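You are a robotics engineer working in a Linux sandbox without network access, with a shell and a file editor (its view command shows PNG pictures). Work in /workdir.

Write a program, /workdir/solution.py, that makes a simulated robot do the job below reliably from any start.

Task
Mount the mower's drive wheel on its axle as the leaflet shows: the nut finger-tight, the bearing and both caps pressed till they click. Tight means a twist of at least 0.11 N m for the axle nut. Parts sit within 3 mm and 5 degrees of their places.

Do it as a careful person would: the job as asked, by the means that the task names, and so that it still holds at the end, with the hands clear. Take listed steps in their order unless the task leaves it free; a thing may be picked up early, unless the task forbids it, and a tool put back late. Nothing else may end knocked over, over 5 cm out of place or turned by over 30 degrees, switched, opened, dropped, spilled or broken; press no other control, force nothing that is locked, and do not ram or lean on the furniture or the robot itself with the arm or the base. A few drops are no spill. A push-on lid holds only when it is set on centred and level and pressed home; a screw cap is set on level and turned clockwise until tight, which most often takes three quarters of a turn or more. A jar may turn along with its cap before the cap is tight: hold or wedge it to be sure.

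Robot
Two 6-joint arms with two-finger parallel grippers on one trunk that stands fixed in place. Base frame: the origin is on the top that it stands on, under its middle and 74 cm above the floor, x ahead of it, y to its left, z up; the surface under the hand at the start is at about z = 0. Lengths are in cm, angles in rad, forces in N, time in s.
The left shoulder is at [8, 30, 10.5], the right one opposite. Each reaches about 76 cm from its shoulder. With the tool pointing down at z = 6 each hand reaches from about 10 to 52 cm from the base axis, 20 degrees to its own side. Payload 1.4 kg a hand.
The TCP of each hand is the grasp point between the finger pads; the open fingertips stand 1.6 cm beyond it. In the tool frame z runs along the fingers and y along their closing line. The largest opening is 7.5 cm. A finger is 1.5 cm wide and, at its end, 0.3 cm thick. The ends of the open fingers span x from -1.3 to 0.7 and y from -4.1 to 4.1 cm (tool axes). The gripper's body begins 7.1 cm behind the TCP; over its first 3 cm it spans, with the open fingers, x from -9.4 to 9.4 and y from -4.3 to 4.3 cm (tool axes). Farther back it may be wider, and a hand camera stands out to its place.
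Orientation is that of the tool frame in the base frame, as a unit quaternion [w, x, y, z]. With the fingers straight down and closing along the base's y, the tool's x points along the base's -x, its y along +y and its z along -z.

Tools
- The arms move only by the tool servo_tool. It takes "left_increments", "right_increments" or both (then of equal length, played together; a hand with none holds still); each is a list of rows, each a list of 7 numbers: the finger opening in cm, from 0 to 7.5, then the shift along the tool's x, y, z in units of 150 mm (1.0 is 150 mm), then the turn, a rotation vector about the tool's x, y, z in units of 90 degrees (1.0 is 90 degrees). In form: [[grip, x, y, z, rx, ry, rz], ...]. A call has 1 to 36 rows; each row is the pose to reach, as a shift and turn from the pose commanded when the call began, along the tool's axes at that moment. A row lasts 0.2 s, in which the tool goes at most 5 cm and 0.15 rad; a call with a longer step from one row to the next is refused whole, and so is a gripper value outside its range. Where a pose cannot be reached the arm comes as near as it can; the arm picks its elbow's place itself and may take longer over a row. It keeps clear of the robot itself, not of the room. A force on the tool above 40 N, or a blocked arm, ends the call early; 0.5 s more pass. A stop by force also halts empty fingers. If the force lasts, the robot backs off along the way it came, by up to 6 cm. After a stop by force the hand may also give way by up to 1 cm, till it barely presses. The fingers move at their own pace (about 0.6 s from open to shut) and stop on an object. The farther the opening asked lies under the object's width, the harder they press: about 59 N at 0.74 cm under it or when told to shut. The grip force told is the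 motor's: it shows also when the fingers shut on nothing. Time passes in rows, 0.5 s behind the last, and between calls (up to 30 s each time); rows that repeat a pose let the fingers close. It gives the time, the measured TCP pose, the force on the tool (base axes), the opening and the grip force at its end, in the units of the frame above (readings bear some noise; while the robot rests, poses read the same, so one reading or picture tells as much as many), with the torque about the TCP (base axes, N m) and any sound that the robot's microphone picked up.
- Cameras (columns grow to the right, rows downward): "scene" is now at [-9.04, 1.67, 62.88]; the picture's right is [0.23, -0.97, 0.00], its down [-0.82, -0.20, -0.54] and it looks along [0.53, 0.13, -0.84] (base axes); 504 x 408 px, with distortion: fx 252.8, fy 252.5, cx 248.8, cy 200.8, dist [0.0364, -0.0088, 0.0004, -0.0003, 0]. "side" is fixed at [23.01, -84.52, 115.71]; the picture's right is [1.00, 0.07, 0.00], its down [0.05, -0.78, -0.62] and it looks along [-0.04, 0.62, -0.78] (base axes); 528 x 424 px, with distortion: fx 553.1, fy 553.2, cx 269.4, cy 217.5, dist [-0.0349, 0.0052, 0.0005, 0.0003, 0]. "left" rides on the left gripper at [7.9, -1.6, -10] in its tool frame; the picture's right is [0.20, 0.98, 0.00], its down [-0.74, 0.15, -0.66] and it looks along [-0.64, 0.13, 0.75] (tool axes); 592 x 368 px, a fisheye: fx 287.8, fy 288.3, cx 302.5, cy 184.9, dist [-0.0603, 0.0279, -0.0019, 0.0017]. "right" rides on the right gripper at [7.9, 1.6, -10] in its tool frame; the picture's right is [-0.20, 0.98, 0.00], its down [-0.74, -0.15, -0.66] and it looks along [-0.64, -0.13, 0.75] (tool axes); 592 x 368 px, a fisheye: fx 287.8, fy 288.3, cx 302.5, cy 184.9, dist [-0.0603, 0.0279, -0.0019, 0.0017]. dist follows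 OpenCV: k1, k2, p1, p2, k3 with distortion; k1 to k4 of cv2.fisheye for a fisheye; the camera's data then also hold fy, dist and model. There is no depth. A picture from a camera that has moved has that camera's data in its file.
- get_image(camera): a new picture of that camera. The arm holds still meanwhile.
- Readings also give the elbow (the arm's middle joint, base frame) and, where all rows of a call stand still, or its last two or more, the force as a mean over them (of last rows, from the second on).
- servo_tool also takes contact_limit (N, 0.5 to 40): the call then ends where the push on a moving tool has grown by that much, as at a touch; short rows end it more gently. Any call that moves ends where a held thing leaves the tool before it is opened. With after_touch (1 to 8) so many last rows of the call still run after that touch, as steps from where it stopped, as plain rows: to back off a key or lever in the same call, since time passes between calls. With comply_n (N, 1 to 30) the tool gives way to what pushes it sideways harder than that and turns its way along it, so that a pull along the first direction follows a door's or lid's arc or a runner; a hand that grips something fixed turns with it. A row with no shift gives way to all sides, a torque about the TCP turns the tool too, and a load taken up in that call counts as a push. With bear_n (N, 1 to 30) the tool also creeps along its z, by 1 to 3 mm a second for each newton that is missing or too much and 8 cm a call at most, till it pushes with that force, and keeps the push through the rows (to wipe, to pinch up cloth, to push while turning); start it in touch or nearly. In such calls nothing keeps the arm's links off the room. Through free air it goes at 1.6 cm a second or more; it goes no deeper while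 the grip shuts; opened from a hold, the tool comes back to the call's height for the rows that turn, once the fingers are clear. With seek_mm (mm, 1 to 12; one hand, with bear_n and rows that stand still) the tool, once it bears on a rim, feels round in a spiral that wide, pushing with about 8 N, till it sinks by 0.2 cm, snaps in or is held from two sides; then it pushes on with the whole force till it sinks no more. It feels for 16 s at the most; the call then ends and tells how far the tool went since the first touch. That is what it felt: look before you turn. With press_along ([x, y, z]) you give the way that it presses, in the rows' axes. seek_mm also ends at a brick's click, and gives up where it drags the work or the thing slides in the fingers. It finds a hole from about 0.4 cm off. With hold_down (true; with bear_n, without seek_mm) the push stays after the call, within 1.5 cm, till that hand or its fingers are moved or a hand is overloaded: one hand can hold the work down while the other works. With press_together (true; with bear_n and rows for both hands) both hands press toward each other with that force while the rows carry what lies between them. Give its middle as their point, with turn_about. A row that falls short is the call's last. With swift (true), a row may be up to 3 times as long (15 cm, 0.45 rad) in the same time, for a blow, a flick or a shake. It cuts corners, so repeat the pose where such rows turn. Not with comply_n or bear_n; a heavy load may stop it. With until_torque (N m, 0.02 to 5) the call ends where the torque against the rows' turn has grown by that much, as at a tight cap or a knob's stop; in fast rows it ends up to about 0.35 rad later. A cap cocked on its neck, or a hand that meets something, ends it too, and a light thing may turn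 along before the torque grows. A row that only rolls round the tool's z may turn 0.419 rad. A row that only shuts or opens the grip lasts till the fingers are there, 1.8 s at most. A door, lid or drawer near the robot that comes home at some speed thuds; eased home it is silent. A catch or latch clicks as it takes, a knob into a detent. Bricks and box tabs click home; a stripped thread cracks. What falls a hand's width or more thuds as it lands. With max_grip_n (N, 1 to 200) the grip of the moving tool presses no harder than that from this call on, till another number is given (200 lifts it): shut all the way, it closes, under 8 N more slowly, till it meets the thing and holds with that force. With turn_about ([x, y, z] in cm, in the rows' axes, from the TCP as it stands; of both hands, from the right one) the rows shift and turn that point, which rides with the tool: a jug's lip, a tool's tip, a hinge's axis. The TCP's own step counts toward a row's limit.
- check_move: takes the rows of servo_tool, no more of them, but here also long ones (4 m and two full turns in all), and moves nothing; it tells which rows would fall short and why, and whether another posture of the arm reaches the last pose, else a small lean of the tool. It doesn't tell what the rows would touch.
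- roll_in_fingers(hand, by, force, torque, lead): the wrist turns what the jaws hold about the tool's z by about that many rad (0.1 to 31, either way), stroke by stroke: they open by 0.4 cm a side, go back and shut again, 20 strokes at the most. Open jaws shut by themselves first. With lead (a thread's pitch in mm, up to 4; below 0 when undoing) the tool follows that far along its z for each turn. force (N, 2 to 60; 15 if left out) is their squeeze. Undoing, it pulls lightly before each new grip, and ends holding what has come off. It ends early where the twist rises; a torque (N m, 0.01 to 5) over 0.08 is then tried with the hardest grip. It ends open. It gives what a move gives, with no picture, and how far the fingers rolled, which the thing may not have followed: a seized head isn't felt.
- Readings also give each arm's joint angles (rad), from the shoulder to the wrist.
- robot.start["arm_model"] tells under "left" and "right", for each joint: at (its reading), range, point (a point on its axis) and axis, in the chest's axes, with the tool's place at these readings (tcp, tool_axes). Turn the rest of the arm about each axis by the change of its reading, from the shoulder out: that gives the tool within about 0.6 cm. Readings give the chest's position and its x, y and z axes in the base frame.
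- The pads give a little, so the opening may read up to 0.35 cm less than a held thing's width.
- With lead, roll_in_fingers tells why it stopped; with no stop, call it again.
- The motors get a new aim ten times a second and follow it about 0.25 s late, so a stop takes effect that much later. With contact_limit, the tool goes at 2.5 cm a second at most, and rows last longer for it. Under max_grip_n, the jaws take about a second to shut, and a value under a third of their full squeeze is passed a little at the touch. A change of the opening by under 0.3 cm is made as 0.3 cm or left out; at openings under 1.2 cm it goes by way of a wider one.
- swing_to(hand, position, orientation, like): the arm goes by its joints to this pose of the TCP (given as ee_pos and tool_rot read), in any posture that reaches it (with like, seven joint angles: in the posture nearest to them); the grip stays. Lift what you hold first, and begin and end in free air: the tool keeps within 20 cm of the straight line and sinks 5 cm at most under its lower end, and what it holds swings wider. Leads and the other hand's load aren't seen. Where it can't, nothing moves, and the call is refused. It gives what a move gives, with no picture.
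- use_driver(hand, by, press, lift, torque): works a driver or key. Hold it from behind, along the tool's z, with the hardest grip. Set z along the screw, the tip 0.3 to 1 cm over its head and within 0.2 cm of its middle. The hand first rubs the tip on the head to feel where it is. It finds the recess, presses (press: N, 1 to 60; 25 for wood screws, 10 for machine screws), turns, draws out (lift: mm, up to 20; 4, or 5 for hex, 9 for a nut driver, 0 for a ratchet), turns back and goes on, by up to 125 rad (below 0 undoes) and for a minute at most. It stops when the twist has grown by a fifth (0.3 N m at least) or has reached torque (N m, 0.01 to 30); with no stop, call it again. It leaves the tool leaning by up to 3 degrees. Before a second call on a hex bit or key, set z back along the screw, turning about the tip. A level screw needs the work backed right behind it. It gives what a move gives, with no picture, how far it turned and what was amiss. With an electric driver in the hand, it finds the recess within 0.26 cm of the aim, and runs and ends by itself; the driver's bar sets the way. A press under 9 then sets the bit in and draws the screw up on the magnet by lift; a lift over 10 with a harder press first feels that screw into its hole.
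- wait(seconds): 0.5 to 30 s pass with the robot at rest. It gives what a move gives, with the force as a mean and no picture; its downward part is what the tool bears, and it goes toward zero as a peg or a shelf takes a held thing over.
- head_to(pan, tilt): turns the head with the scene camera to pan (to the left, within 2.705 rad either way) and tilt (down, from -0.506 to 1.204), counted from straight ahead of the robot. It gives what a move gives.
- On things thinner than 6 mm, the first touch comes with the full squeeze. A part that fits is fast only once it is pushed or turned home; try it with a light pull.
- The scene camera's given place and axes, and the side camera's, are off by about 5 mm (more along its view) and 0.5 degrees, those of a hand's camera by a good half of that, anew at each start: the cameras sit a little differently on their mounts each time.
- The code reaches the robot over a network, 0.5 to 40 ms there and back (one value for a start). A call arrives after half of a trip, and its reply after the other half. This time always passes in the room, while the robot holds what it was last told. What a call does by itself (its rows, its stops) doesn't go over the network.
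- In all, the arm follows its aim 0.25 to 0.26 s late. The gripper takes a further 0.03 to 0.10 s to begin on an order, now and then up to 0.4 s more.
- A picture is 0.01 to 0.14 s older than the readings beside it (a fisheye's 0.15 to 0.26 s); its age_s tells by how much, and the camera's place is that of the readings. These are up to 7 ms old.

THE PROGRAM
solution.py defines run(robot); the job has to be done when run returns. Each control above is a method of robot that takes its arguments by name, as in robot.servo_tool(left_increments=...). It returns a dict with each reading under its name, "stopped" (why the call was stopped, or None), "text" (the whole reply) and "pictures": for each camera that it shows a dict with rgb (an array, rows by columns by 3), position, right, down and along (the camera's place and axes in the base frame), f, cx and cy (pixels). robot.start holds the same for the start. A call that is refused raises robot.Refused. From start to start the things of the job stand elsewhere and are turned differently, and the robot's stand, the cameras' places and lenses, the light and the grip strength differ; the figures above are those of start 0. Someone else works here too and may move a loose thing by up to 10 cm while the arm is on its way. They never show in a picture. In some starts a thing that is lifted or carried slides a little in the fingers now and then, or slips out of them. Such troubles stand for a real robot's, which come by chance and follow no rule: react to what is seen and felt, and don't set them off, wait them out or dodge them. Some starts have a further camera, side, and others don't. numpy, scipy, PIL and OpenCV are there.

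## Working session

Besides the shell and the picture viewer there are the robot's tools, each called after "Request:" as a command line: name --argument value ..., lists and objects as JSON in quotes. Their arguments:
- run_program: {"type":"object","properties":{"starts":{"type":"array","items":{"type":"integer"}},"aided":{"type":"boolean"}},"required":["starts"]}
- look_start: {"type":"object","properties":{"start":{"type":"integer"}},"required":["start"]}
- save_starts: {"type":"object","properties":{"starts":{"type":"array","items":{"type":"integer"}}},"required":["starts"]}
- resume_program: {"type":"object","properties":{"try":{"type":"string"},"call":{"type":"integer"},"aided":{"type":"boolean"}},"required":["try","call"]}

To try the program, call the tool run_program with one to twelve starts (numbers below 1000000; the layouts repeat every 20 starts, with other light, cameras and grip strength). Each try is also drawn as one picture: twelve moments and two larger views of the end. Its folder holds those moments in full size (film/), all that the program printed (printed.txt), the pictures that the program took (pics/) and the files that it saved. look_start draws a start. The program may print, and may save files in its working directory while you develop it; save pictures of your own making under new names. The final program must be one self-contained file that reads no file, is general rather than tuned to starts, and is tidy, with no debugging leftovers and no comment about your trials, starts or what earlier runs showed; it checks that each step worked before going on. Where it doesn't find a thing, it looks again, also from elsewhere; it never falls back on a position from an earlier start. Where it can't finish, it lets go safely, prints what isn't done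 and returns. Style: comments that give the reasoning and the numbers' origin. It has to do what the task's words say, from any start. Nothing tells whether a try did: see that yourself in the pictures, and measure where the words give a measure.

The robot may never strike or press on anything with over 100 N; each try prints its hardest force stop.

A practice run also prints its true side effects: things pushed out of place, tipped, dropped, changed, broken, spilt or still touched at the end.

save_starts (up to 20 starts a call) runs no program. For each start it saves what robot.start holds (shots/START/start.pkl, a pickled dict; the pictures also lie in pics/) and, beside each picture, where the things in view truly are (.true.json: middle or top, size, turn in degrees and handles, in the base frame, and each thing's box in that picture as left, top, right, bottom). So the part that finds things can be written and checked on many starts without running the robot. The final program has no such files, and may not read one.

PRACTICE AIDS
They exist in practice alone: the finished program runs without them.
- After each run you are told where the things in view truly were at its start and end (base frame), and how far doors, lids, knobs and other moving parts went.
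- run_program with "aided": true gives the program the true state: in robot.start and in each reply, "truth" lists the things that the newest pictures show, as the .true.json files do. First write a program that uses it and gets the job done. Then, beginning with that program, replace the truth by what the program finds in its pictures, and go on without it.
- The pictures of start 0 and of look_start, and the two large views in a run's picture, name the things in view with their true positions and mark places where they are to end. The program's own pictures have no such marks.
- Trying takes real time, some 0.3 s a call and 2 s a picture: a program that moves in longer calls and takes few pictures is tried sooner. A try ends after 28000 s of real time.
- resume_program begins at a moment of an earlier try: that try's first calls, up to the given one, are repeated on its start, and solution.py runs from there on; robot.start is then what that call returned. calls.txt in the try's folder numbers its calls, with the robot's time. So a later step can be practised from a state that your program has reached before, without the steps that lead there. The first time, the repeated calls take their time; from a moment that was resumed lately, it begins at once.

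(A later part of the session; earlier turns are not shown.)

```bash
cd /workdir && cat src/a_geometry.py src/b_things.py
```

```text
import cv2
import numpy as np
from scipy.optimize import least_squares
from scipy.spatial.transform import Rotation

# ---------------------------------------------------------------- poses (4 x 4 matrices, cm)

UP = np.array([0., 0., 1.])
inv = np.linalg.inv
norm = np.linalg.norm
rad = np.radians


class Trouble(Exception):
    """A step did not work; the text says what was seen."""


def frame(shift=(0, 0, 0), turn=(0, 0, 0)):
    """Pose from a shift and a rotation vector; both may be stacked."""
    shift, turn = np.broadcast_arrays(np.asarray(shift, float), np.asarray(turn, float))
    T = np.zeros(shift.shape[:-1] + (4, 4))
    T[..., :3, :3] = Rotation.from_rotvec(turn.reshape(-1, 3).copy()).as_matrix().reshape(shift.shape + (3,))
    T[..., :3, 3] = shift
    T[..., 3, 3] = 1
    return T


def twist(T):
    """Shift and rotation vector of a pose: the inverse of frame()."""
    turn = Rotation.from_matrix(T[..., :3, :3].reshape(-1, 3, 3)).as_rotvec()
    return np.concatenate([T[..., :3, 3], turn.reshape(T.shape[:-2] + (3,))], -1)


def nudge(x):
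    return frame(x[..., :3], x[..., 3:])


def put(T, points):
    """Points carried by a pose (or by each of a stack of poses)."""
    return points @ T[..., :3, :3].swapaxes(-1, -2) + T[..., None, :3, 3]


def flat(x, y, yaw=0., z=0.):
    return frame((x, y, z), yaw * UP)


def raised(T, height):
    return frame(np.multiply.outer(height, UP)) @ T


def yaw_of(T):
    return np.arctan2(T[..., 1, 0], T[..., 0, 0])


def wrap(angle):
    return (angle + np.pi) % (2 * np.pi) - np.pi


def ring(radius, z, count=16):
    a = np.arange(count) * 2 * np.pi / count
    return np.c_[radius * np.cos(a), radius * np.sin(a), np.full(count, z)]


# ---------------------------------------------------------------- cameras

class Camera:
    """One picture with its lens and the pose it was taken from."""

    def __init__(self, picture):
        self.rgb = picture['rgb'].astype(np.float32)
        self.pose = frame(picture['position'], Rotation.from_matrix(
            np.array([picture['right'], picture['down'], picture['along']]).T).as_rotvec())
        self.focal = np.array([picture['f'], picture.get('fy', picture['f'])])
        self.centre = np.array([picture['cx'], picture['cy']])
        self.dist = np.array(picture['dist'])
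        self.fisheye = picture['model'] == 'fisheye'
        self.hidden = np.zeros(self.rgb.shape[:2], np.uint8)

    def project(self, points):
        X = (points - self.pose[:3, 3]) @ self.pose[:3, :3]
        k = self.dist
        if self.fisheye:
            r = np.hypot(X[..., 0], X[..., 1]) + 1e-9
            t = np.minimum(np.arctan2(r, X[..., 2]), 1.5)
            xy = X[..., :2] * (t * np.polyval([*k[::-1], 1], t * t) / r)[..., None]
        else:
            x, y = np.moveaxis(X[..., :2] / np.maximum(X[..., 2:], 1e-3), -1, 0)
            r2 = np.minimum(x * x + y * y, 4)
            d = np.polyval([k[4], k[1], k[0], 1], r2)
            xy = np.stack([x * d + 2 * k[2] * x * y + k[3] * (r2 + 2 * x * x),
                           y * d + k[2] * (r2 + 2 * y * y) + 2 * k[3] * x * y], -1)
        return xy * self.focal + self.centre

    def eye(self, T):
        """Where the camera is, in the frame of a thing."""
        return (inv(T) @ self.pose)[:3, 3]

    def hide(self, bodies):
        """Marks the pixels that convex bodies (lists of points) cover."""
        for points in bodies:
            uv = np.clip(self.project(points), -3000, 3000)
            cv2.fillConvexPoly(self.hidden, cv2.convexHull(uv.round().astype(np.int32)), 1)

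    def sees(self, uv):
        rows, columns = self.hidden.shape
        u, v = np.moveaxis(uv.round().astype(int), -1, 0)
        inside = (u > 3) & (u < columns - 4) & (v > 3) & (v < rows - 4)
        if self.fisheye:                     # the lens's circle ends 60 degrees off its axis
            inside &= norm((uv - self.centre) / self.focal, axis=-1) < 0.97
        return inside & (self.hidden[v.clip(0, rows - 1), u.clip(0, columns - 1)] == 0)


def sample(image, uv, how=cv2.INTER_LINEAR):
    uv = uv.astype(np.float32)
    return cv2.remap(image, uv[..., 0], uv[..., 1], how, borderMode=cv2.BORDER_REPLICATE)


# ---------------------------------------------------------------- edge models
# A model is a table of edge points: place, tangent, outward direction, and the colour by which
# the inside outshines the outside (all zero: any change of colour counts).

LIGHT = np.full(3, 1 / 3)
DARK = -LIGHT
RED = np.array([1, -.7, -.3])
ORANGE = np.array([1., 0, -1])
BRASS = np.array([.2, .8, -1])
GREY = np.array([-1., 0, 1])
ANY = np.zeros(3)


def arc(radius, z, colour, count, middle=0., half=np.pi, at=(0, 0)):
    a = middle + half * (2 * (np.arange(count) + .5) / count - 1)
    out = np.c_[np.cos(a), np.sin(a), 0 * a]
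    return np.c_[radius * out + (*at, z), np.cross(UP, out), out, np.tile(colour, (count, 1))]


def edge(a, b, out, colour, count):
    a, b = np.array(a, float), np.array(b, float)
    points = a + np.outer((np.arange(count) + .5) / count, b - a)
    return np.c_[points, np.tile(np.r_[(b - a) / norm(b - a), out, colour], (count, 1))]


def flanks(radius, z0, z1, eye, colour, count, at=(0, 0)):
    """The two sides of an upright cylinder as seen from the eye."""
    way = eye[:2] - at
    half = np.arccos(min(radius / norm(way), .99))
    sides = []
    for a in np.arctan2(way[1], way[0]) + np.array([-half, half]):
        out = np.array([np.cos(a), np.sin(a), 0])
        sides.append(edge(radius * out + (*at, z0), radius * out + (*at, z1), out, colour, count))
    return np.concatenate(sides)


def near(radius, z, eye, colour, count, half=1.3):
    return arc(radius, z, colour, count, np.arctan2(eye[1], eye[0]), half)


def far(radius, z, eye, colour, count, half=1.4):
    return near(radius, z, -eye, colour, count, half)


def image_edges(cam, T, model):
    """Pixel, unit tangent and outward unit normal of each model point."""
    uv = cam.project(put(T, model[:, :3]))
    along = cam.project(put(T, model[:, :3] + .01 * model[:, 3:6])) - uv
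    out = cam.project(put(T, model[:, :3] + .01 * model[:, 6:9])) - uv
    along /= norm(along, axis=1, keepdims=True) + 1e-12
    normal = np.c_[along[:, 1], -along[:, 0]]
    return uv, along, normal * np.sign((normal * out).sum(1, keepdims=True))


def contrast(step, colour):
    """How strongly a step in colour (last axis) speaks for edges of these colours."""
    return np.where(colour.any(-1), (step * colour).sum(-1), norm(step, axis=-1) / 1.7)


def measure(cam, T, model, reach):
    """Finds each model edge within `reach` pixels, to a fraction of a pixel."""
    uv, along, normal = image_edges(cam, T, model)
    s = np.arange(-reach - 1, reach + 1.01, .5)
    line = uv[:, None] + s[:, None] * normal[:, None]
    profile = sum(sample(cam.rgb, line + k * along[:, None], cv2.INTER_CUBIC) for k in (-.8, 0, .8)) / 3
    step = contrast(profile[:, :-2] - profile[:, 2:], model[:, None, 9:])
    mid = step[:, 1:-1]
    peaks = np.where((mid >= step[:, :-2]) & (mid >= step[:, 2:]), mid * np.exp(-.5 * (s[2:-2] / reach) ** 2), -1)
    best, each = peaks.argmax(1), np.arange(len(model))
    a, b, c = (step[each, best + k] for k in range(3))
    offset = s[best + 2] + .25 * (a - c) / np.minimum(a - 2 * b + c, -1e-6)
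    seen = cam.sees(uv)
    return uv + offset[:, None] * normal, normal, seen, seen & (peaks.max(1) > 0) & (b > 2)


def scan(cam, T, model, shifts, blur=1.2):
    """The best of many shifts (base frame) of a model, with its mean edge strength (0 to 1)."""
    smooth = cv2.GaussianBlur(cam.rgb, (0, 0), blur)
    _, _, normal = image_edges(cam, T, model)
    uv = cam.project(put(T, model[:, :3]) + shifts[:, None])
    step = sample(smooth, uv - .5 * normal) - sample(smooth, uv + .5 * normal)
    strength = np.tanh(contrast(step, model[:, 9:]) / 5) * cam.sees(uv)
    score = strength.mean(1)
    return score.max(), frame(shifts[score.argmax()]) @ T


def lattice(reach, step, heights=(0.,)):
    a = np.arange(-reach, reach + 1e-6, step)
    return np.stack(np.meshgrid(a, a, heights), -1).reshape(-1, 3)


class Fit:
    """A model laid on a picture. `spread` says how far each of the six coordinates may give."""

    def __init__(self, cam, edges, T, spread, reaches=(4, 3, 2, 1.5)):
        x, stiffness = np.zeros(6), np.diag(1 / np.asarray(spread, float) ** 2)
        steps = nudge(1e-4 * np.r_[np.zeros((1, 6)), np.eye(6)])
        for reach in reaches:
            model = edges(cam.eye(T @ nudge(x)))
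            found, normal, seen, good = measure(cam, T @ nudge(x), model, reach)
            for _ in range(3):
                self.pose = T @ nudge(x)
                misses = ((cam.project(put(self.pose @ steps, model[:, :3])) - found) * normal).sum(-1)
                miss, slope = misses[0], (misses[1:] - misses[0]).T / 1e-4
                # Edges are good to half a pixel; those that miss by more count less and less.
                weight = good / (1 + (3 * miss / reach) ** 2) / .5
                self.slope, self.miss = slope * weight[:, None], miss * weight
                x = x - np.linalg.solve(self.slope.T @ self.slope + stiffness,
                                        self.slope.T @ self.miss + stiffness @ x)
        self.agree = good & (np.abs(miss) < .8)
        self.seen = seen.mean()
        self.share = self.agree.sum() / max(seen.sum(), 1)
        self.points = put(self.pose, model[:, :3])  # DBG


# ---------------------------------------------------------------- the things of the job
# All sizes were measured from pictures of the parts. Each thing's frame stands on its underside,
# on its axis; the base's x runs from the axle to the drive shaft.

BOARD_TOP = 1.8
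ARM_TOP = BOARD_TOP + .48            # the red arm that carries axle and shaft
AXLE_TOP = BOARD_TOP + 6.72
SHAFT_TOP = BOARD_TOP + 2.59
SHAFT_X = 5.0
BOARD_X, BOARD_Y = (-3.994, 8.354), (-12.948, 9.382)


def base_edges(eye):
    (x0, x1), (y0, y1), z, shaft = BOARD_X, BOARD_Y, BOARD_TOP, (SHAFT_X, 0)
    rows = [edge((x0, y0, z), (x0, y1, z), (-1, 0, 0), LIGHT, 30), edge((x1, y0, z), (x1, y1, z), (1, 0, 0), LIGHT, 30),
            edge((x0, y0, z), (x1, y0, z), (0, -1, 0), LIGHT, 16), edge((x0, y1, z), (x1, y1, z), (0, 1, 0), LIGHT, 16),
            arc(2.0, ARM_TOP, RED, 20, np.pi, np.pi / 2), arc(2.4, ARM_TOP, RED, 20, 0, np.pi / 2, shaft),
            flanks(.6, ARM_TOP + .5, AXLE_TOP - 1.6, eye, ANY, 8), axle_tip_edges(eye),
            flanks(.58, ARM_TOP + .3, SHAFT_TOP - .3, eye, ANY, 5, shaft)]
    rows += [arc(.394, z + .07, (-1, 0, .6), 12, at=(x, y)) for x in (-2.91, 7.27) for y in (-11.87, 8.304)]
    # The lever's detent holes lie on a circle round the shaft.
    rows += [arc(.323, z, DARK, 12, at=(SHAFT_X + 8.6 * np.cos(a), 8.6 * np.sin(a)))
             for a in rad([-73.9, -83.9, -111.9, -121.9, -131.9])]
    return np.concatenate(rows)


def axle_tip_edges(eye):
    return np.concatenate([arc(.4, AXLE_TOP, ANY, 16), flanks(.5, AXLE_TOP - .9, AXLE_TOP - .3, eye, ANY, 3)])


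def shield_edges(eye):
    return np.concatenate([arc(7.2, .2, GREY + DARK, 60), arc(.665, .2, LIGHT - GREY, 16, at=(SHAFT_X, 0)),
                           arc(.652, 1.59, DARK, 14), near(1.21, 1.59, eye, LIGHT, 16), near(1.21, .2, eye, DARK, 16)])


def gear_edges(eye):
    rows = [arc(.6, 1.4, DARK, 16)]
    for a in np.arange(13) * 2 * np.pi / 13:
        out, side = np.array([np.cos(a), np.sin(a), 0]), np.array([-np.sin(a), np.cos(a), 0])
        rows += [edge(1.15 * out + s * .192 * side + 1.4 * UP, 1.45 * out + s * .125 * side + 1.4 * UP, s * side, ANY, 2)
                 for s in (-1, 1)]
        rows.append(arc(1.5, 1.4, ANY, 1, a))
    return np.concatenate(rows)


def pinion_cap_edges(eye):
    return np.concatenate([far(.935, .87, eye, ORANGE, 16), near(.935, 0, eye, ORANGE, 16, 1.4),
                           flanks(.935, .2, .7, eye, ORANGE, 3)])


def wheel_edges(eye):
    return np.concatenate([arc(7.272, 4.1, LIGHT, 48), far(6.848, 4.07, eye, DARK, 30, 2.), arc(2.095, 4.27, ANY, 24),
                           arc(1.44, 4.28, DARK, 20), far(.642, 3.38, eye, DARK, 10, 1.5), near(2.49, 3.31, eye, ANY, 12),
                           near(2.54, 2.86, eye, ANY, 12), near(2.108, 3.39, eye, ANY, 12)])


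def bearing_edges(eye):
    return np.concatenate([far(1.61, 1.14, eye, ANY, 24, 1.7), near(1.61, 1.08, eye, ANY, 16), arc(1.194, 1.2, DARK, 24),
                           arc(.86, 1.2, LIGHT, 20), arc(.64, 1.2, ANY, 16), near(1.39, 0, eye, ANY, 10, 1.)])


def nut_edges(eye):
    rows = [arc(.535, 1.2, DARK, 14), near(1.12, .15, eye, BRASS, 16, 1.7)]
    for a in np.arange(6) * np.pi / 3:
        out, side = np.array([np.cos(a), np.sin(a), 0]), np.array([-np.sin(a), np.cos(a), 0])
        middle = .848 * out + 1.15 * UP
        rows.append(edge(middle - .39 * side, middle + .39 * side, out, ANY, 3))
    return np.concatenate(rows)


def hub_cap_edges(eye):
    return np.concatenate([far(2.495, 2.66, eye, RED, 24), near(2.495, 0, eye, RED, 24, 1.4),
                           flanks(2.495, .4, 2.2, eye, RED, 8)])


class Part:
    def __init__(self, name, edges, shape, repeat, width, tips, seat):
        self.name, self.edges = name, edges
        self.shape = shape                   # stacked cylinders: (radius, from z, to z)
        self.repeat = repeat                 # turn after which it looks the same (0: round)
        self.width, self.tips = width, tips  # width where it is gripped, height of the fingertips there
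        self.opening = min(7.5, width + 2.2)
        self.seat = seat                     # height of its underside when mounted
        self.radius, self.height = max(s[0] for s in shape), max(s[2] for s in shape)

    def bodies(self, T, margin=0.):
        return [put(T, np.r_[ring(r + margin, z0, 24), ring(r + margin, z1, 24)]) for r, z0, z1 in self.shape]


SHIELD = Part('dust shield', shield_edges, [(7.2, 0, .2), (1.21, .2, 1.6)], 2 * np.pi, 2.42, .45, ARM_TOP)
GEAR = Part('pinion gear', gear_edges, [(1.5, 0, 1.4)], 2 * np.pi / 13, 2.6, .35, 2.58)
PINION_CAP = Part('pinion cap', pinion_cap_edges, [(.95, 0, 1.)], 0, 1.9, .25, 4.0)
WHEEL = Part('drive wheel', wheel_edges, [(9.9, 0, 4.4)], 0, 4.2, 3.7, 2.7)
BEARING = Part('wheel bearing', bearing_edges, [(1.59, 0, 1.2)], 0, 3.1, .6, 6.1)
NUT = Part('axle nut', nut_edges, [(1.09, 0, 1.2)], np.pi / 3, 1.65, .35, 7.3)
HUB_CAP = Part('hub cap', hub_cap_edges, [(2.5, 0, 2.9)], 0, 5.0, 1.2, 6.1)
PARTS = [SHIELD, GEAR, PINION_CAP, WHEEL, BEARING, NUT, HUB_CAP]      # in the leaflet's order

# ---------------------------------------------------------------- the gripper (tool frame)

TIP = 1.55                           # the fingertips stand this far beyond the TCP
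# Cuts through a finger: z, least x, greatest x, thickness outward from its pad.
FINGER_CUTS = [(TIP, -.6, .65, .3), (-1.3, -3.3, .65, .8), (-3.6, -5.6, .7, 1.75), (-6.5, -9.6, .7, 3.9)]
FINGER_COLOUR = np.array([-1., -.1, .4])


def finger_edges(opening):
    rows = []
    for s in (-1, 1):
        def at(x, y, z):
            return x, s * (opening / 2 + y), z
        rows += [edge(at(.6, .295, 1.3), at(.6, .634, -.6), (0, s, 0), FINGER_COLOUR, 10),
                 edge(at(.6, .788, -1.3), at(.6, 1.742, -3.6), (0, s, 0), FINGER_COLOUR, 12),
                 edge(at(-.65, -.042, 1.3), at(-3.4, .113, -1.5), (0, -s, 0), FINGER_COLOUR, 14),
                 edge(at(.5, 0, TIP), at(-.3, 0, TIP), (0, -s, 0), FINGER_COLOUR, 5),
                 edge(at(.6, .06, 1.512), at(.6, .2, 1.512), UP, FINGER_COLOUR, 3)]
    return np.concatenate(rows)


def slab(cut0, cut1, step):
    """Points on the sides of a body between two rectangles (z, x0, x1, y0, y1)."""
    points = []
    for z, x0, x1, y0, y1 in np.linspace(cut0, cut1, 2 + int(abs(cut1[0] - cut0[0]) / step)):
        xs, ys = (np.linspace(a, b, 2 + int(abs(b - a) / step)) for a, b in ((x0, x1), (y0, y1)))
        points += [(x, y, z) for x in xs for y in (y0, y1)] + [(x, y, z) for x in (x0, x1) for y in ys[1:-1]]
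    return np.array(points)


def finger_bodies(opening, margin=0.):
    bodies = []
    for s in (-1, 1):
        cuts = [(z + margin, x0 - margin, x1 + margin, s * (opening / 2 - margin), s * (opening / 2 + y + margin))
                for z, x0, x1, y in FINGER_CUTS]
        bodies += [slab(a, b, 1.1) for a, b in zip(cuts, cuts[1:])]
    return bodies


PALM = slab((-7., -9.6, 1., -5.5, 5.5), (-10., -9.6, 1., -5.5, 5.5), 2.5)
WRIST = np.r_[slab((-7.1, 1., 9.4, -4.3, 4.3), (-10., 1., 9.4, -4.3, 4.3), 3.1),      # with the camera
              slab((-14., -8.4, 0., -4., 4.), (-24., -8.4, 0., -4., 4.), 5.1)]
```

```bash
cd /workdir && cat src/c_arm.py src/d_room.py
```

```text
# ---------------------------------------------------------------- an arm

DOWN = frame(turn=(0, np.pi, 0))     # fingers down, the hand camera on the robot's side
JOINTS = [0, 1, 3, 4, 5, 6]          # the third of the seven readings is no joint
ROW_UNITS = np.array([15.] * 3 + [np.pi / 2] * 3)
MOUNTS = {'left': frame((7.84, -1.635, -10.09), (-.5987, -.487, 1.3041)),
          'right': frame((7.84, 1.635, -10.09), (-.5139, -.632, 1.6901))}
STIFFNESS = 7.5                      # N for each cm that the command lies under what the tool touches
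# How far the real arm may differ from its readings: six joint offsets, the shoulder's sag with
# reach, the place and tilt of its foot, and the place and turn of the camera on its mount.
ERROR_SPREAD = np.r_[[rad(2.5)] * 6, rad(.5), [.2] * 3, rad([.3, .3, .01]), .25, .2, .33, [rad(.3)] * 3]
# What that model leaves unexplained in one picture.
VIEW_SPREAD = np.r_[[.04] * 3, [rad(.12)] * 3]


class Place:
    """Where a thing rests. `spread` is the trust in the first guess (x, y, yaw)."""

    def __init__(self, x, y, yaw=0., z=0., spread=(3., 3., 3.)):
        self.guess, self.spread = np.array([x, y, yaw], float), np.array(spread)
        self.at, self.z = self.guess.copy(), z

    @property
    def pose(self):
        return flat(*self.at, self.z)


class Arm:
    """Moves by true poses: what the camera has seen corrects what the motors read."""

    def __init__(self, job, side, start):
        self.job, self.side = job, side
        model, chest = start['arm_model'][side], np.array(start['chest position'])
        self.rest, self.range = np.array(model['at'])[JOINTS], np.array(model['range'])[JOINTS]
        self.points, self.axes = np.array(model['point'])[JOINTS] + chest, np.array(model['axis'])[JOINTS]
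        self.axes /= norm(self.axes, axis=1, keepdims=True)
        self.screws = np.zeros((6, 4, 4))
        self.screws[:, :3, :3] = np.cross(np.eye(3), self.axes[:, None])
        self.screws[:, :3, 3] = np.cross(self.points, self.axes)
        self.tool = frame(chest + model['tcp'], Rotation.from_matrix(np.transpose(model['tool_axes'])).as_rotvec())
        self.foot = self.points[0, :2]
        self.error, self.views = np.zeros(len(ERROR_SPREAD)), []
        self.grip = 7.5
        self.load, self.hold = None, None            # the part in the fingers and its pose in the tool frame
        self.aim = self.angles                       # joint angles of the commanded pose
        self.lag = np.zeros(6)                       # how far the command must lead for the joints to arrive

    # ---- readings

    def read(self, key):
        return self.job.reply[f'{self.side}_{key}']

    @property
    def reading(self):
        return frame(self.read('ee_pos'), Rotation.from_quat(np.roll(self.read('tool_rot'), -1)).as_rotvec())

    @property
    def angles(self):
        """Joint angles that fit the tool's place, which is read more finely than the joints."""
        return self.inverse(self.reading, np.array(self.read('joint angles'))[JOINTS], 3)[0]

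    @property
    def pose(self):
        return self.true_pose(self.angles)

    # ---- kinematics

    def links(self, q):
        a = (q - self.rest)[..., None, None]
        T = np.eye(4) + np.sin(a) * self.screws + (1 - np.cos(a)) * (self.screws @ self.screws)
        for i in range(1, 6):
            T[..., i, :, :] = T[..., i - 1, :, :] @ T[..., i, :, :]
        return T

    def forward(self, q):
        return self.links(q)[..., 5, :, :] @ self.tool

    def inverse(self, T, q, rounds=20):
        """Damped Newton steps; gives the angles and by how many cm they miss the pose."""
        q = np.broadcast_to(q, T.shape[:-2] + (6,)).copy()
        for _ in range(rounds):
            links = self.links(q)
            now = links[..., 5, :, :] @ self.tool
            miss = np.concatenate([T[..., :3, 3] - now[..., :3, 3], 20 * twist(T @ inv(now))[..., 3:]], -1)
            if np.abs(miss).max() < 1e-3:
                break
            axes = (links[..., :3, :3] @ self.axes[..., None])[..., 0]
            points = put(links, self.points[:, None])[..., 0, :]
            slope = np.concatenate([np.cross(axes, now[..., None, :3, 3] - points), 20 * axes], -1)
            step = np.linalg.solve(slope @ slope.swapaxes(-1, -2) + .3 * np.eye(6), slope @ miss[..., None])[..., 0]
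            q += step / np.maximum(1, np.abs(step).max(-1, keepdims=True) / .4)
            q[..., 2] = q[..., 2].clip(.1, 2.75)     # keep the elbow up and bent
        return q, norm(miss, axis=-1)

    def offsets(self, q, error):
        offsets = np.broadcast_to(error[:6], q.shape).copy()
        offsets[..., 1] += error[6] * (q[..., 1] - .4)
        return offsets

    def true_pose(self, q, error=None):
        error = self.error if error is None else error
        foot = flat(*self.foot)
        return foot @ nudge(error[7:13]) @ inv(foot) @ self.forward(q + self.offsets(q, error))

    def reach(self, T):
        """Angles that bring the real tool to these poses, and the room (rad) left to the joints' ends."""
        foot = flat(*self.foot)
        T = foot @ inv(nudge(self.error[7:13])) @ inv(foot) @ T
        wrist = put(T, np.array([[-4.4, 0, -16.5]]))[..., 0, :]          # where the last two axes cross
        bearing = self.bearing(wrist)
        q = np.broadcast_to([0, .6, 1.5, .9, np.pi / 2, 0], T.shape[:-2] + (6,)).copy()
        q[..., 0] = bearing * self.axes[0, 2]
        q[..., 5] = wrap(yaw_of(T @ DOWN) - bearing) * np.sign(self.axes[5, 2])
        q, miss = self.inverse(T, q)
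        q = q - self.offsets(q - self.error[:6], self.error)
        room = np.minimum(q - self.range[:, 0], self.range[:, 1] - q).min(-1)
        return q, np.where(miss < .02, room, -1.)

    def bearing(self, points):
        return np.arctan2(points[..., 1] - self.foot[1], points[..., 0] - self.foot[0])

    # ---- pictures and calibration

    def look(self):
        """A picture from the hand, placed as truly as is known, with the gripper masked out."""
        cam = Camera(self.job.call('get_image', camera=self.side)['pictures'][self.side])
        cam.angles = self.inverse(cam.pose @ inv(MOUNTS[self.side]), self.angles, 3)[0]
        cam.opening = self.read('opening')
        self.job.record(self, cam)  # DBG
        return self.placed(cam)

    def placed(self, cam):
        cam.tool = self.true_pose(cam.angles)
        cam.pose = cam.tool @ MOUNTS[self.side] @ nudge(self.error[13:])
        cam.hidden[:] = 0
        cam.hide(put(cam.tool, body) for body in finger_bodies(cam.opening, .1) + [PALM])
        return cam

    def learn(self, cam, fit, place):
        """Keeps what a fit says about a thing's pose before the camera (place None: the fingers)."""
        u, s, vt = np.linalg.svd(fit.slope, full_matrices=False)
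        slope, miss = s[:, None] * vt, u.T @ fit.miss
        soften = inv(np.linalg.cholesky(np.eye(6) + slope @ np.diag(VIEW_SPREAD ** 2) @ slope.T))
        self.views.append((cam.angles, place, inv(fit.pose) @ cam.pose, soften @ slope, soften @ miss))

    def calibrate(self):
        """The arm's errors and the things' places that best explain all its pictures."""
        angles, owners, seen, slopes, misses = zip(*self.views)
        angles, seen, slopes, misses = map(np.array, (angles, seen, slopes, misses))
        places = list(dict.fromkeys(p for p in owners if p))
        index = np.array([places.index(p) if p else 0 for p in owners])
        fingers = np.array([p is None for p in owners])[:, None, None]
        heights, n = np.array([p.z for p in places]), len(ERROR_SPREAD)
        guess = np.concatenate([np.zeros(n)] + [p.guess for p in places])
        spread = np.concatenate([ERROR_SPREAD] + [p.spread for p in places])

        def residuals(x):
            tools = self.true_pose(angles, x[:n])
            at = x[n:].reshape(-1, 3)
            things = np.where(fingers, tools, frame(np.c_[at[:, :2], heights], at[:, 2:] * UP)[index])
            off = twist(seen @ inv(tools @ MOUNTS[self.side] @ nudge(x[13:n])) @ things)
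            return np.r_[((slopes @ off[..., None])[..., 0] + misses).ravel(), (x - guess) / spread]

        start = np.concatenate([self.error] + [p.at for p in places])
        result = least_squares(residuals, start, x_scale=spread, loss='soft_l1', f_scale=2.5, max_nfev=12)
        self.error = result.x[:n]
        for place, at in zip(places, result.x[n:].reshape(-1, 3)):
            place.at = at
        self.job.log('calibrate', self.side, np.round(norm(result.fun[:6 * len(angles)].reshape(-1, 6), axis=1), 1)[-12:], 'dq', np.round(np.degrees(self.error[:7]), 2), 'foot', np.round(self.error[7:10], 2), np.round(np.degrees(self.error[10:12]), 2), 'mount', np.round(self.error[13:16], 2), np.round(np.degrees(self.error[16:]), 2), 'last', np.round(places[index[-1]].at, 3))  # DBG

    # ---- motion

    def send(self, path, rest=0, **options):
        """Commands a list of joint angles, one row each."""
        path = np.clip(np.r_[path, [path[-1]] * rest] if rest else path, self.range[:, 0] + .005, self.range[:, 1] - .005)
        for first in range(0, len(path), 22):        # 22 rows turn by less than half a circle
            piece = path[first:first + 22]
            rows = np.c_[np.full(len(piece), self.grip), twist(inv(self.forward(self.aim)) @ self.forward(piece)) / ROW_UNITS]
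            reply = self.job.call('servo_tool', **{self.side + '_increments': rows.tolist()}, **options)
            self.aim = piece[-1]
            if reply['stopped']:
                self.aim = self.angles
                raise Trouble(f"the {self.side} arm was stopped: {reply['stopped']}")

    def follow(self, corners, speed=3., rest=0, **options):
        """Runs through these joint angles at up to `speed` cm a row, easing in and out."""
        corners = np.r_[[self.aim], np.reshape(corners, (-1, 6)) + self.lag]
        path = np.concatenate([np.linspace(a, b, 12, endpoint=False) for a, b in zip(corners, corners[1:])] + [corners[-1:]])
        poses = self.forward(path)
        steps = twist(inv(poses[:-1]) @ poses[1:])
        rows = np.maximum(norm(steps[:, :3], axis=1) / speed, norm(steps[:, 3:], axis=1) / .12)
        length = np.r_[0, np.cumsum(rows + 1e-9)]
        count = int(np.ceil(length[-1])) + (2 if length[-1] > 1 else 0)
        pace = np.minimum(1, np.minimum(np.arange(count) + 1, count - np.arange(count)) * .4)
        when = np.cumsum(pace) / pace.sum() * length[-1]
        self.send(np.stack([np.interp(when, length, column) for column in path.T], 1), rest, **options)

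    def line(self, goal, speed=1.5, rest=0, **options):
        """A straight move of the tool."""
        start = self.wanted
        way = twist(inv(start) @ goal)
        count = 1 + int(norm(way[:3]) + 10 * norm(way[3:]))
        q, room = self.reach(start @ nudge(np.linspace(0, way, count + 1)[1:]))
        if room.min() < -.03:
            raise Trouble(f'the {self.side} arm cannot reach {goal[:3, 3].round(1)}')
        self.follow(q, speed, rest, **options)

    def settle(self, goal, tolerance=.04, tries=8):
        """Comes to rest exactly at a pose.

        Friction leaves each joint up to 0.015 rad short, so the command is led on by what is
        still missing, until the tool is within `tolerance` sideways."""
        q = self.reach(goal)[0]
        self.line(goal, .7, rest=1)
        for _ in range(tries):
            miss = twist(inv(self.pose) @ goal)
            if norm((goal[:3, :3] @ miss[:3]) * [1, 1, .4]) < tolerance and norm(miss[3:]) < rad(.6):
                break
            self.lag = self.lag + (.8 * (q - self.angles)).clip(-.02, .02)
            self.follow([q], rest=1)
        self.job.log('  settled', _, np.round(twist(inv(self.pose) @ goal) * [1, 1, 1, 57.3, 57.3, 57.3], 2), 'lag', np.round(self.lag * 1e3, 1))  # DBG

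    @property
    def wanted(self):
        """The pose that the arm was last sent to."""
        return self.true_pose(self.aim - self.lag)

    def lift(self, rise):
        """Straight up from where the tool really is."""
        goal, self.lag = raised(self.pose, rise), np.zeros(6)
        self.line(goal, 1., rest=2)

    def fingers(self, opening, **options):
        self.grip = float(np.clip(opening, 0, 7.5))
        self.send(np.array([self.aim] * 3), **options)


# ---------------------------------------------------------------- room to move

CELL = .25
MAP_CORNER, MAP_SHAPE = np.array([-30., -95.]), (480, 760)


def cells(points):
    i, j = np.moveaxis(((points[..., :2] - MAP_CORNER) / CELL).round().astype(int), -1, 0)
    return i.clip(0, MAP_SHAPE[0] - 1), j.clip(0, MAP_SHAPE[1] - 1)


def paint(heights, points):
    """Raises a height map to the top of a convex body."""
    patch = np.zeros(MAP_SHAPE, np.uint8)
    cv2.fillConvexPoly(patch, cv2.convexHull(np.transpose(cells(points)[::-1]).astype(np.int32)), 1)
    np.maximum(heights, patch * np.float32(points[:, 2].max()), out=heights)


def swollen(heights, margin):
    """The same things, wider and higher by a margin; the bare bench stays as it is."""
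    size = 2 * int(round(margin / CELL)) + 1
    wide = cv2.dilate(heights, cv2.getStructuringElement(cv2.MORPH_ELLIPSE, (size, size)))
    return np.where(wide > 0, wide + margin, 0)


def overlap(heights, poses, points):
    """How deep (cm) the points reach into the height map, for each pose."""
    P = put(poses, points)
    return (heights[cells(P)] - P[..., 2]).max(-1).clip(0, 8)


def hand_points(opening, load=None, hold=None):
    bodies = finger_bodies(opening) + [PALM, WRIST]
    if load:
        bodies += [put(hold, ring(r * share, z0, 6 + int(4 * r))) for r, z0, _ in load.shape for share in (.5, .75, 1)]
    return np.concatenate(bodies)


def leaned(T, bearing, lean):
    """The tool tipped so that its fingers point away from the arm's foot."""
    axis = np.stack([np.sin(bearing), -np.cos(bearing), 0 * bearing], -1)
    T = np.broadcast_to(T, np.shape(lean) + (4, 4))
    return frame(T[..., :3, 3], axis * np.asarray(lean)[..., None]) @ frame(-T[..., :3, 3]) @ T


def travel(arm, goal, heights):
    """To a pose in free air, by the route that best keeps clear: up, drawn in, round, out and down."""
    first, (last, room) = arm.aim - arm.lag, arm.reach(goal)
    if room < 0:
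        raise Trouble(f'the {arm.side} arm cannot reach {goal[:3, 3].round(1)}')
    levels, radii, leans = np.meshgrid([0, 8, 12, 15.5, 19, 24], [99, 42, 34, 27, 21], rad([0, 8, 16, 25, 40, 55]), indexing='ij')
    vias = []
    for end in (arm.true_pose(first), goal):
        way = end[:2, 3] - arm.foot
        shift = np.concatenate([np.minimum(radii / norm(way) - 1, 0)[..., None] * way, (levels - end[2, 3]).clip(0)[..., None]], -1)
        q, room = arm.reach(leaned(frame(shift) @ end, arm.bearing(end[:3, 3]), leans))
        least = (room > .03).argmax(-1)[..., None]               # the least lean that reaches it
        vias.append(np.take_along_axis(q, least[..., None], -2)[(room > .03).any(-1), 0])
    points = hand_points(arm.grip, arm.load, arm.hold)
    maps = [(swollen(heights, margin), weight) for margin, weight in ((.25, 60), (1.5, 8), (3., .7))]

    def cost(a, b, count):
        poses = arm.true_pose(np.linspace(*np.broadcast_arrays(a, b), count))
        length = norm(np.diff(poses[..., :3, 3], axis=0), axis=-1).sum(0) + 4 * norm(a - b, axis=-1)
        low = (1.5 - put(poses, points)[..., 2].min(-1)).clip(0)
        return length * (1 + (20 * low + sum(w * overlap(m, poses, points) for m, w in maps)).mean(0))

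    out, back = cost(first, vias[0], 10), cost(vias[1], last, 10)
    routes = [(cost(first, last, 40), [last])]
    for i in np.argsort(out)[:14]:
        across = out[i] + cost(vias[0][i], vias[1], 20) + back
        routes.append((across.min(), [vias[0][i], vias[1][across.argmin()], last]))
    price, route = min(routes, key=lambda r: r[0])
    arm.job.log('  travel', arm.side, round(price), [np.round(arm.true_pose(q)[:3, 3], 1).tolist() for q in route])  # DBG
    arm.lag = np.zeros(6)
    arm.follow(route, 2.5 if arm.load else 3.5, rest=2)
```

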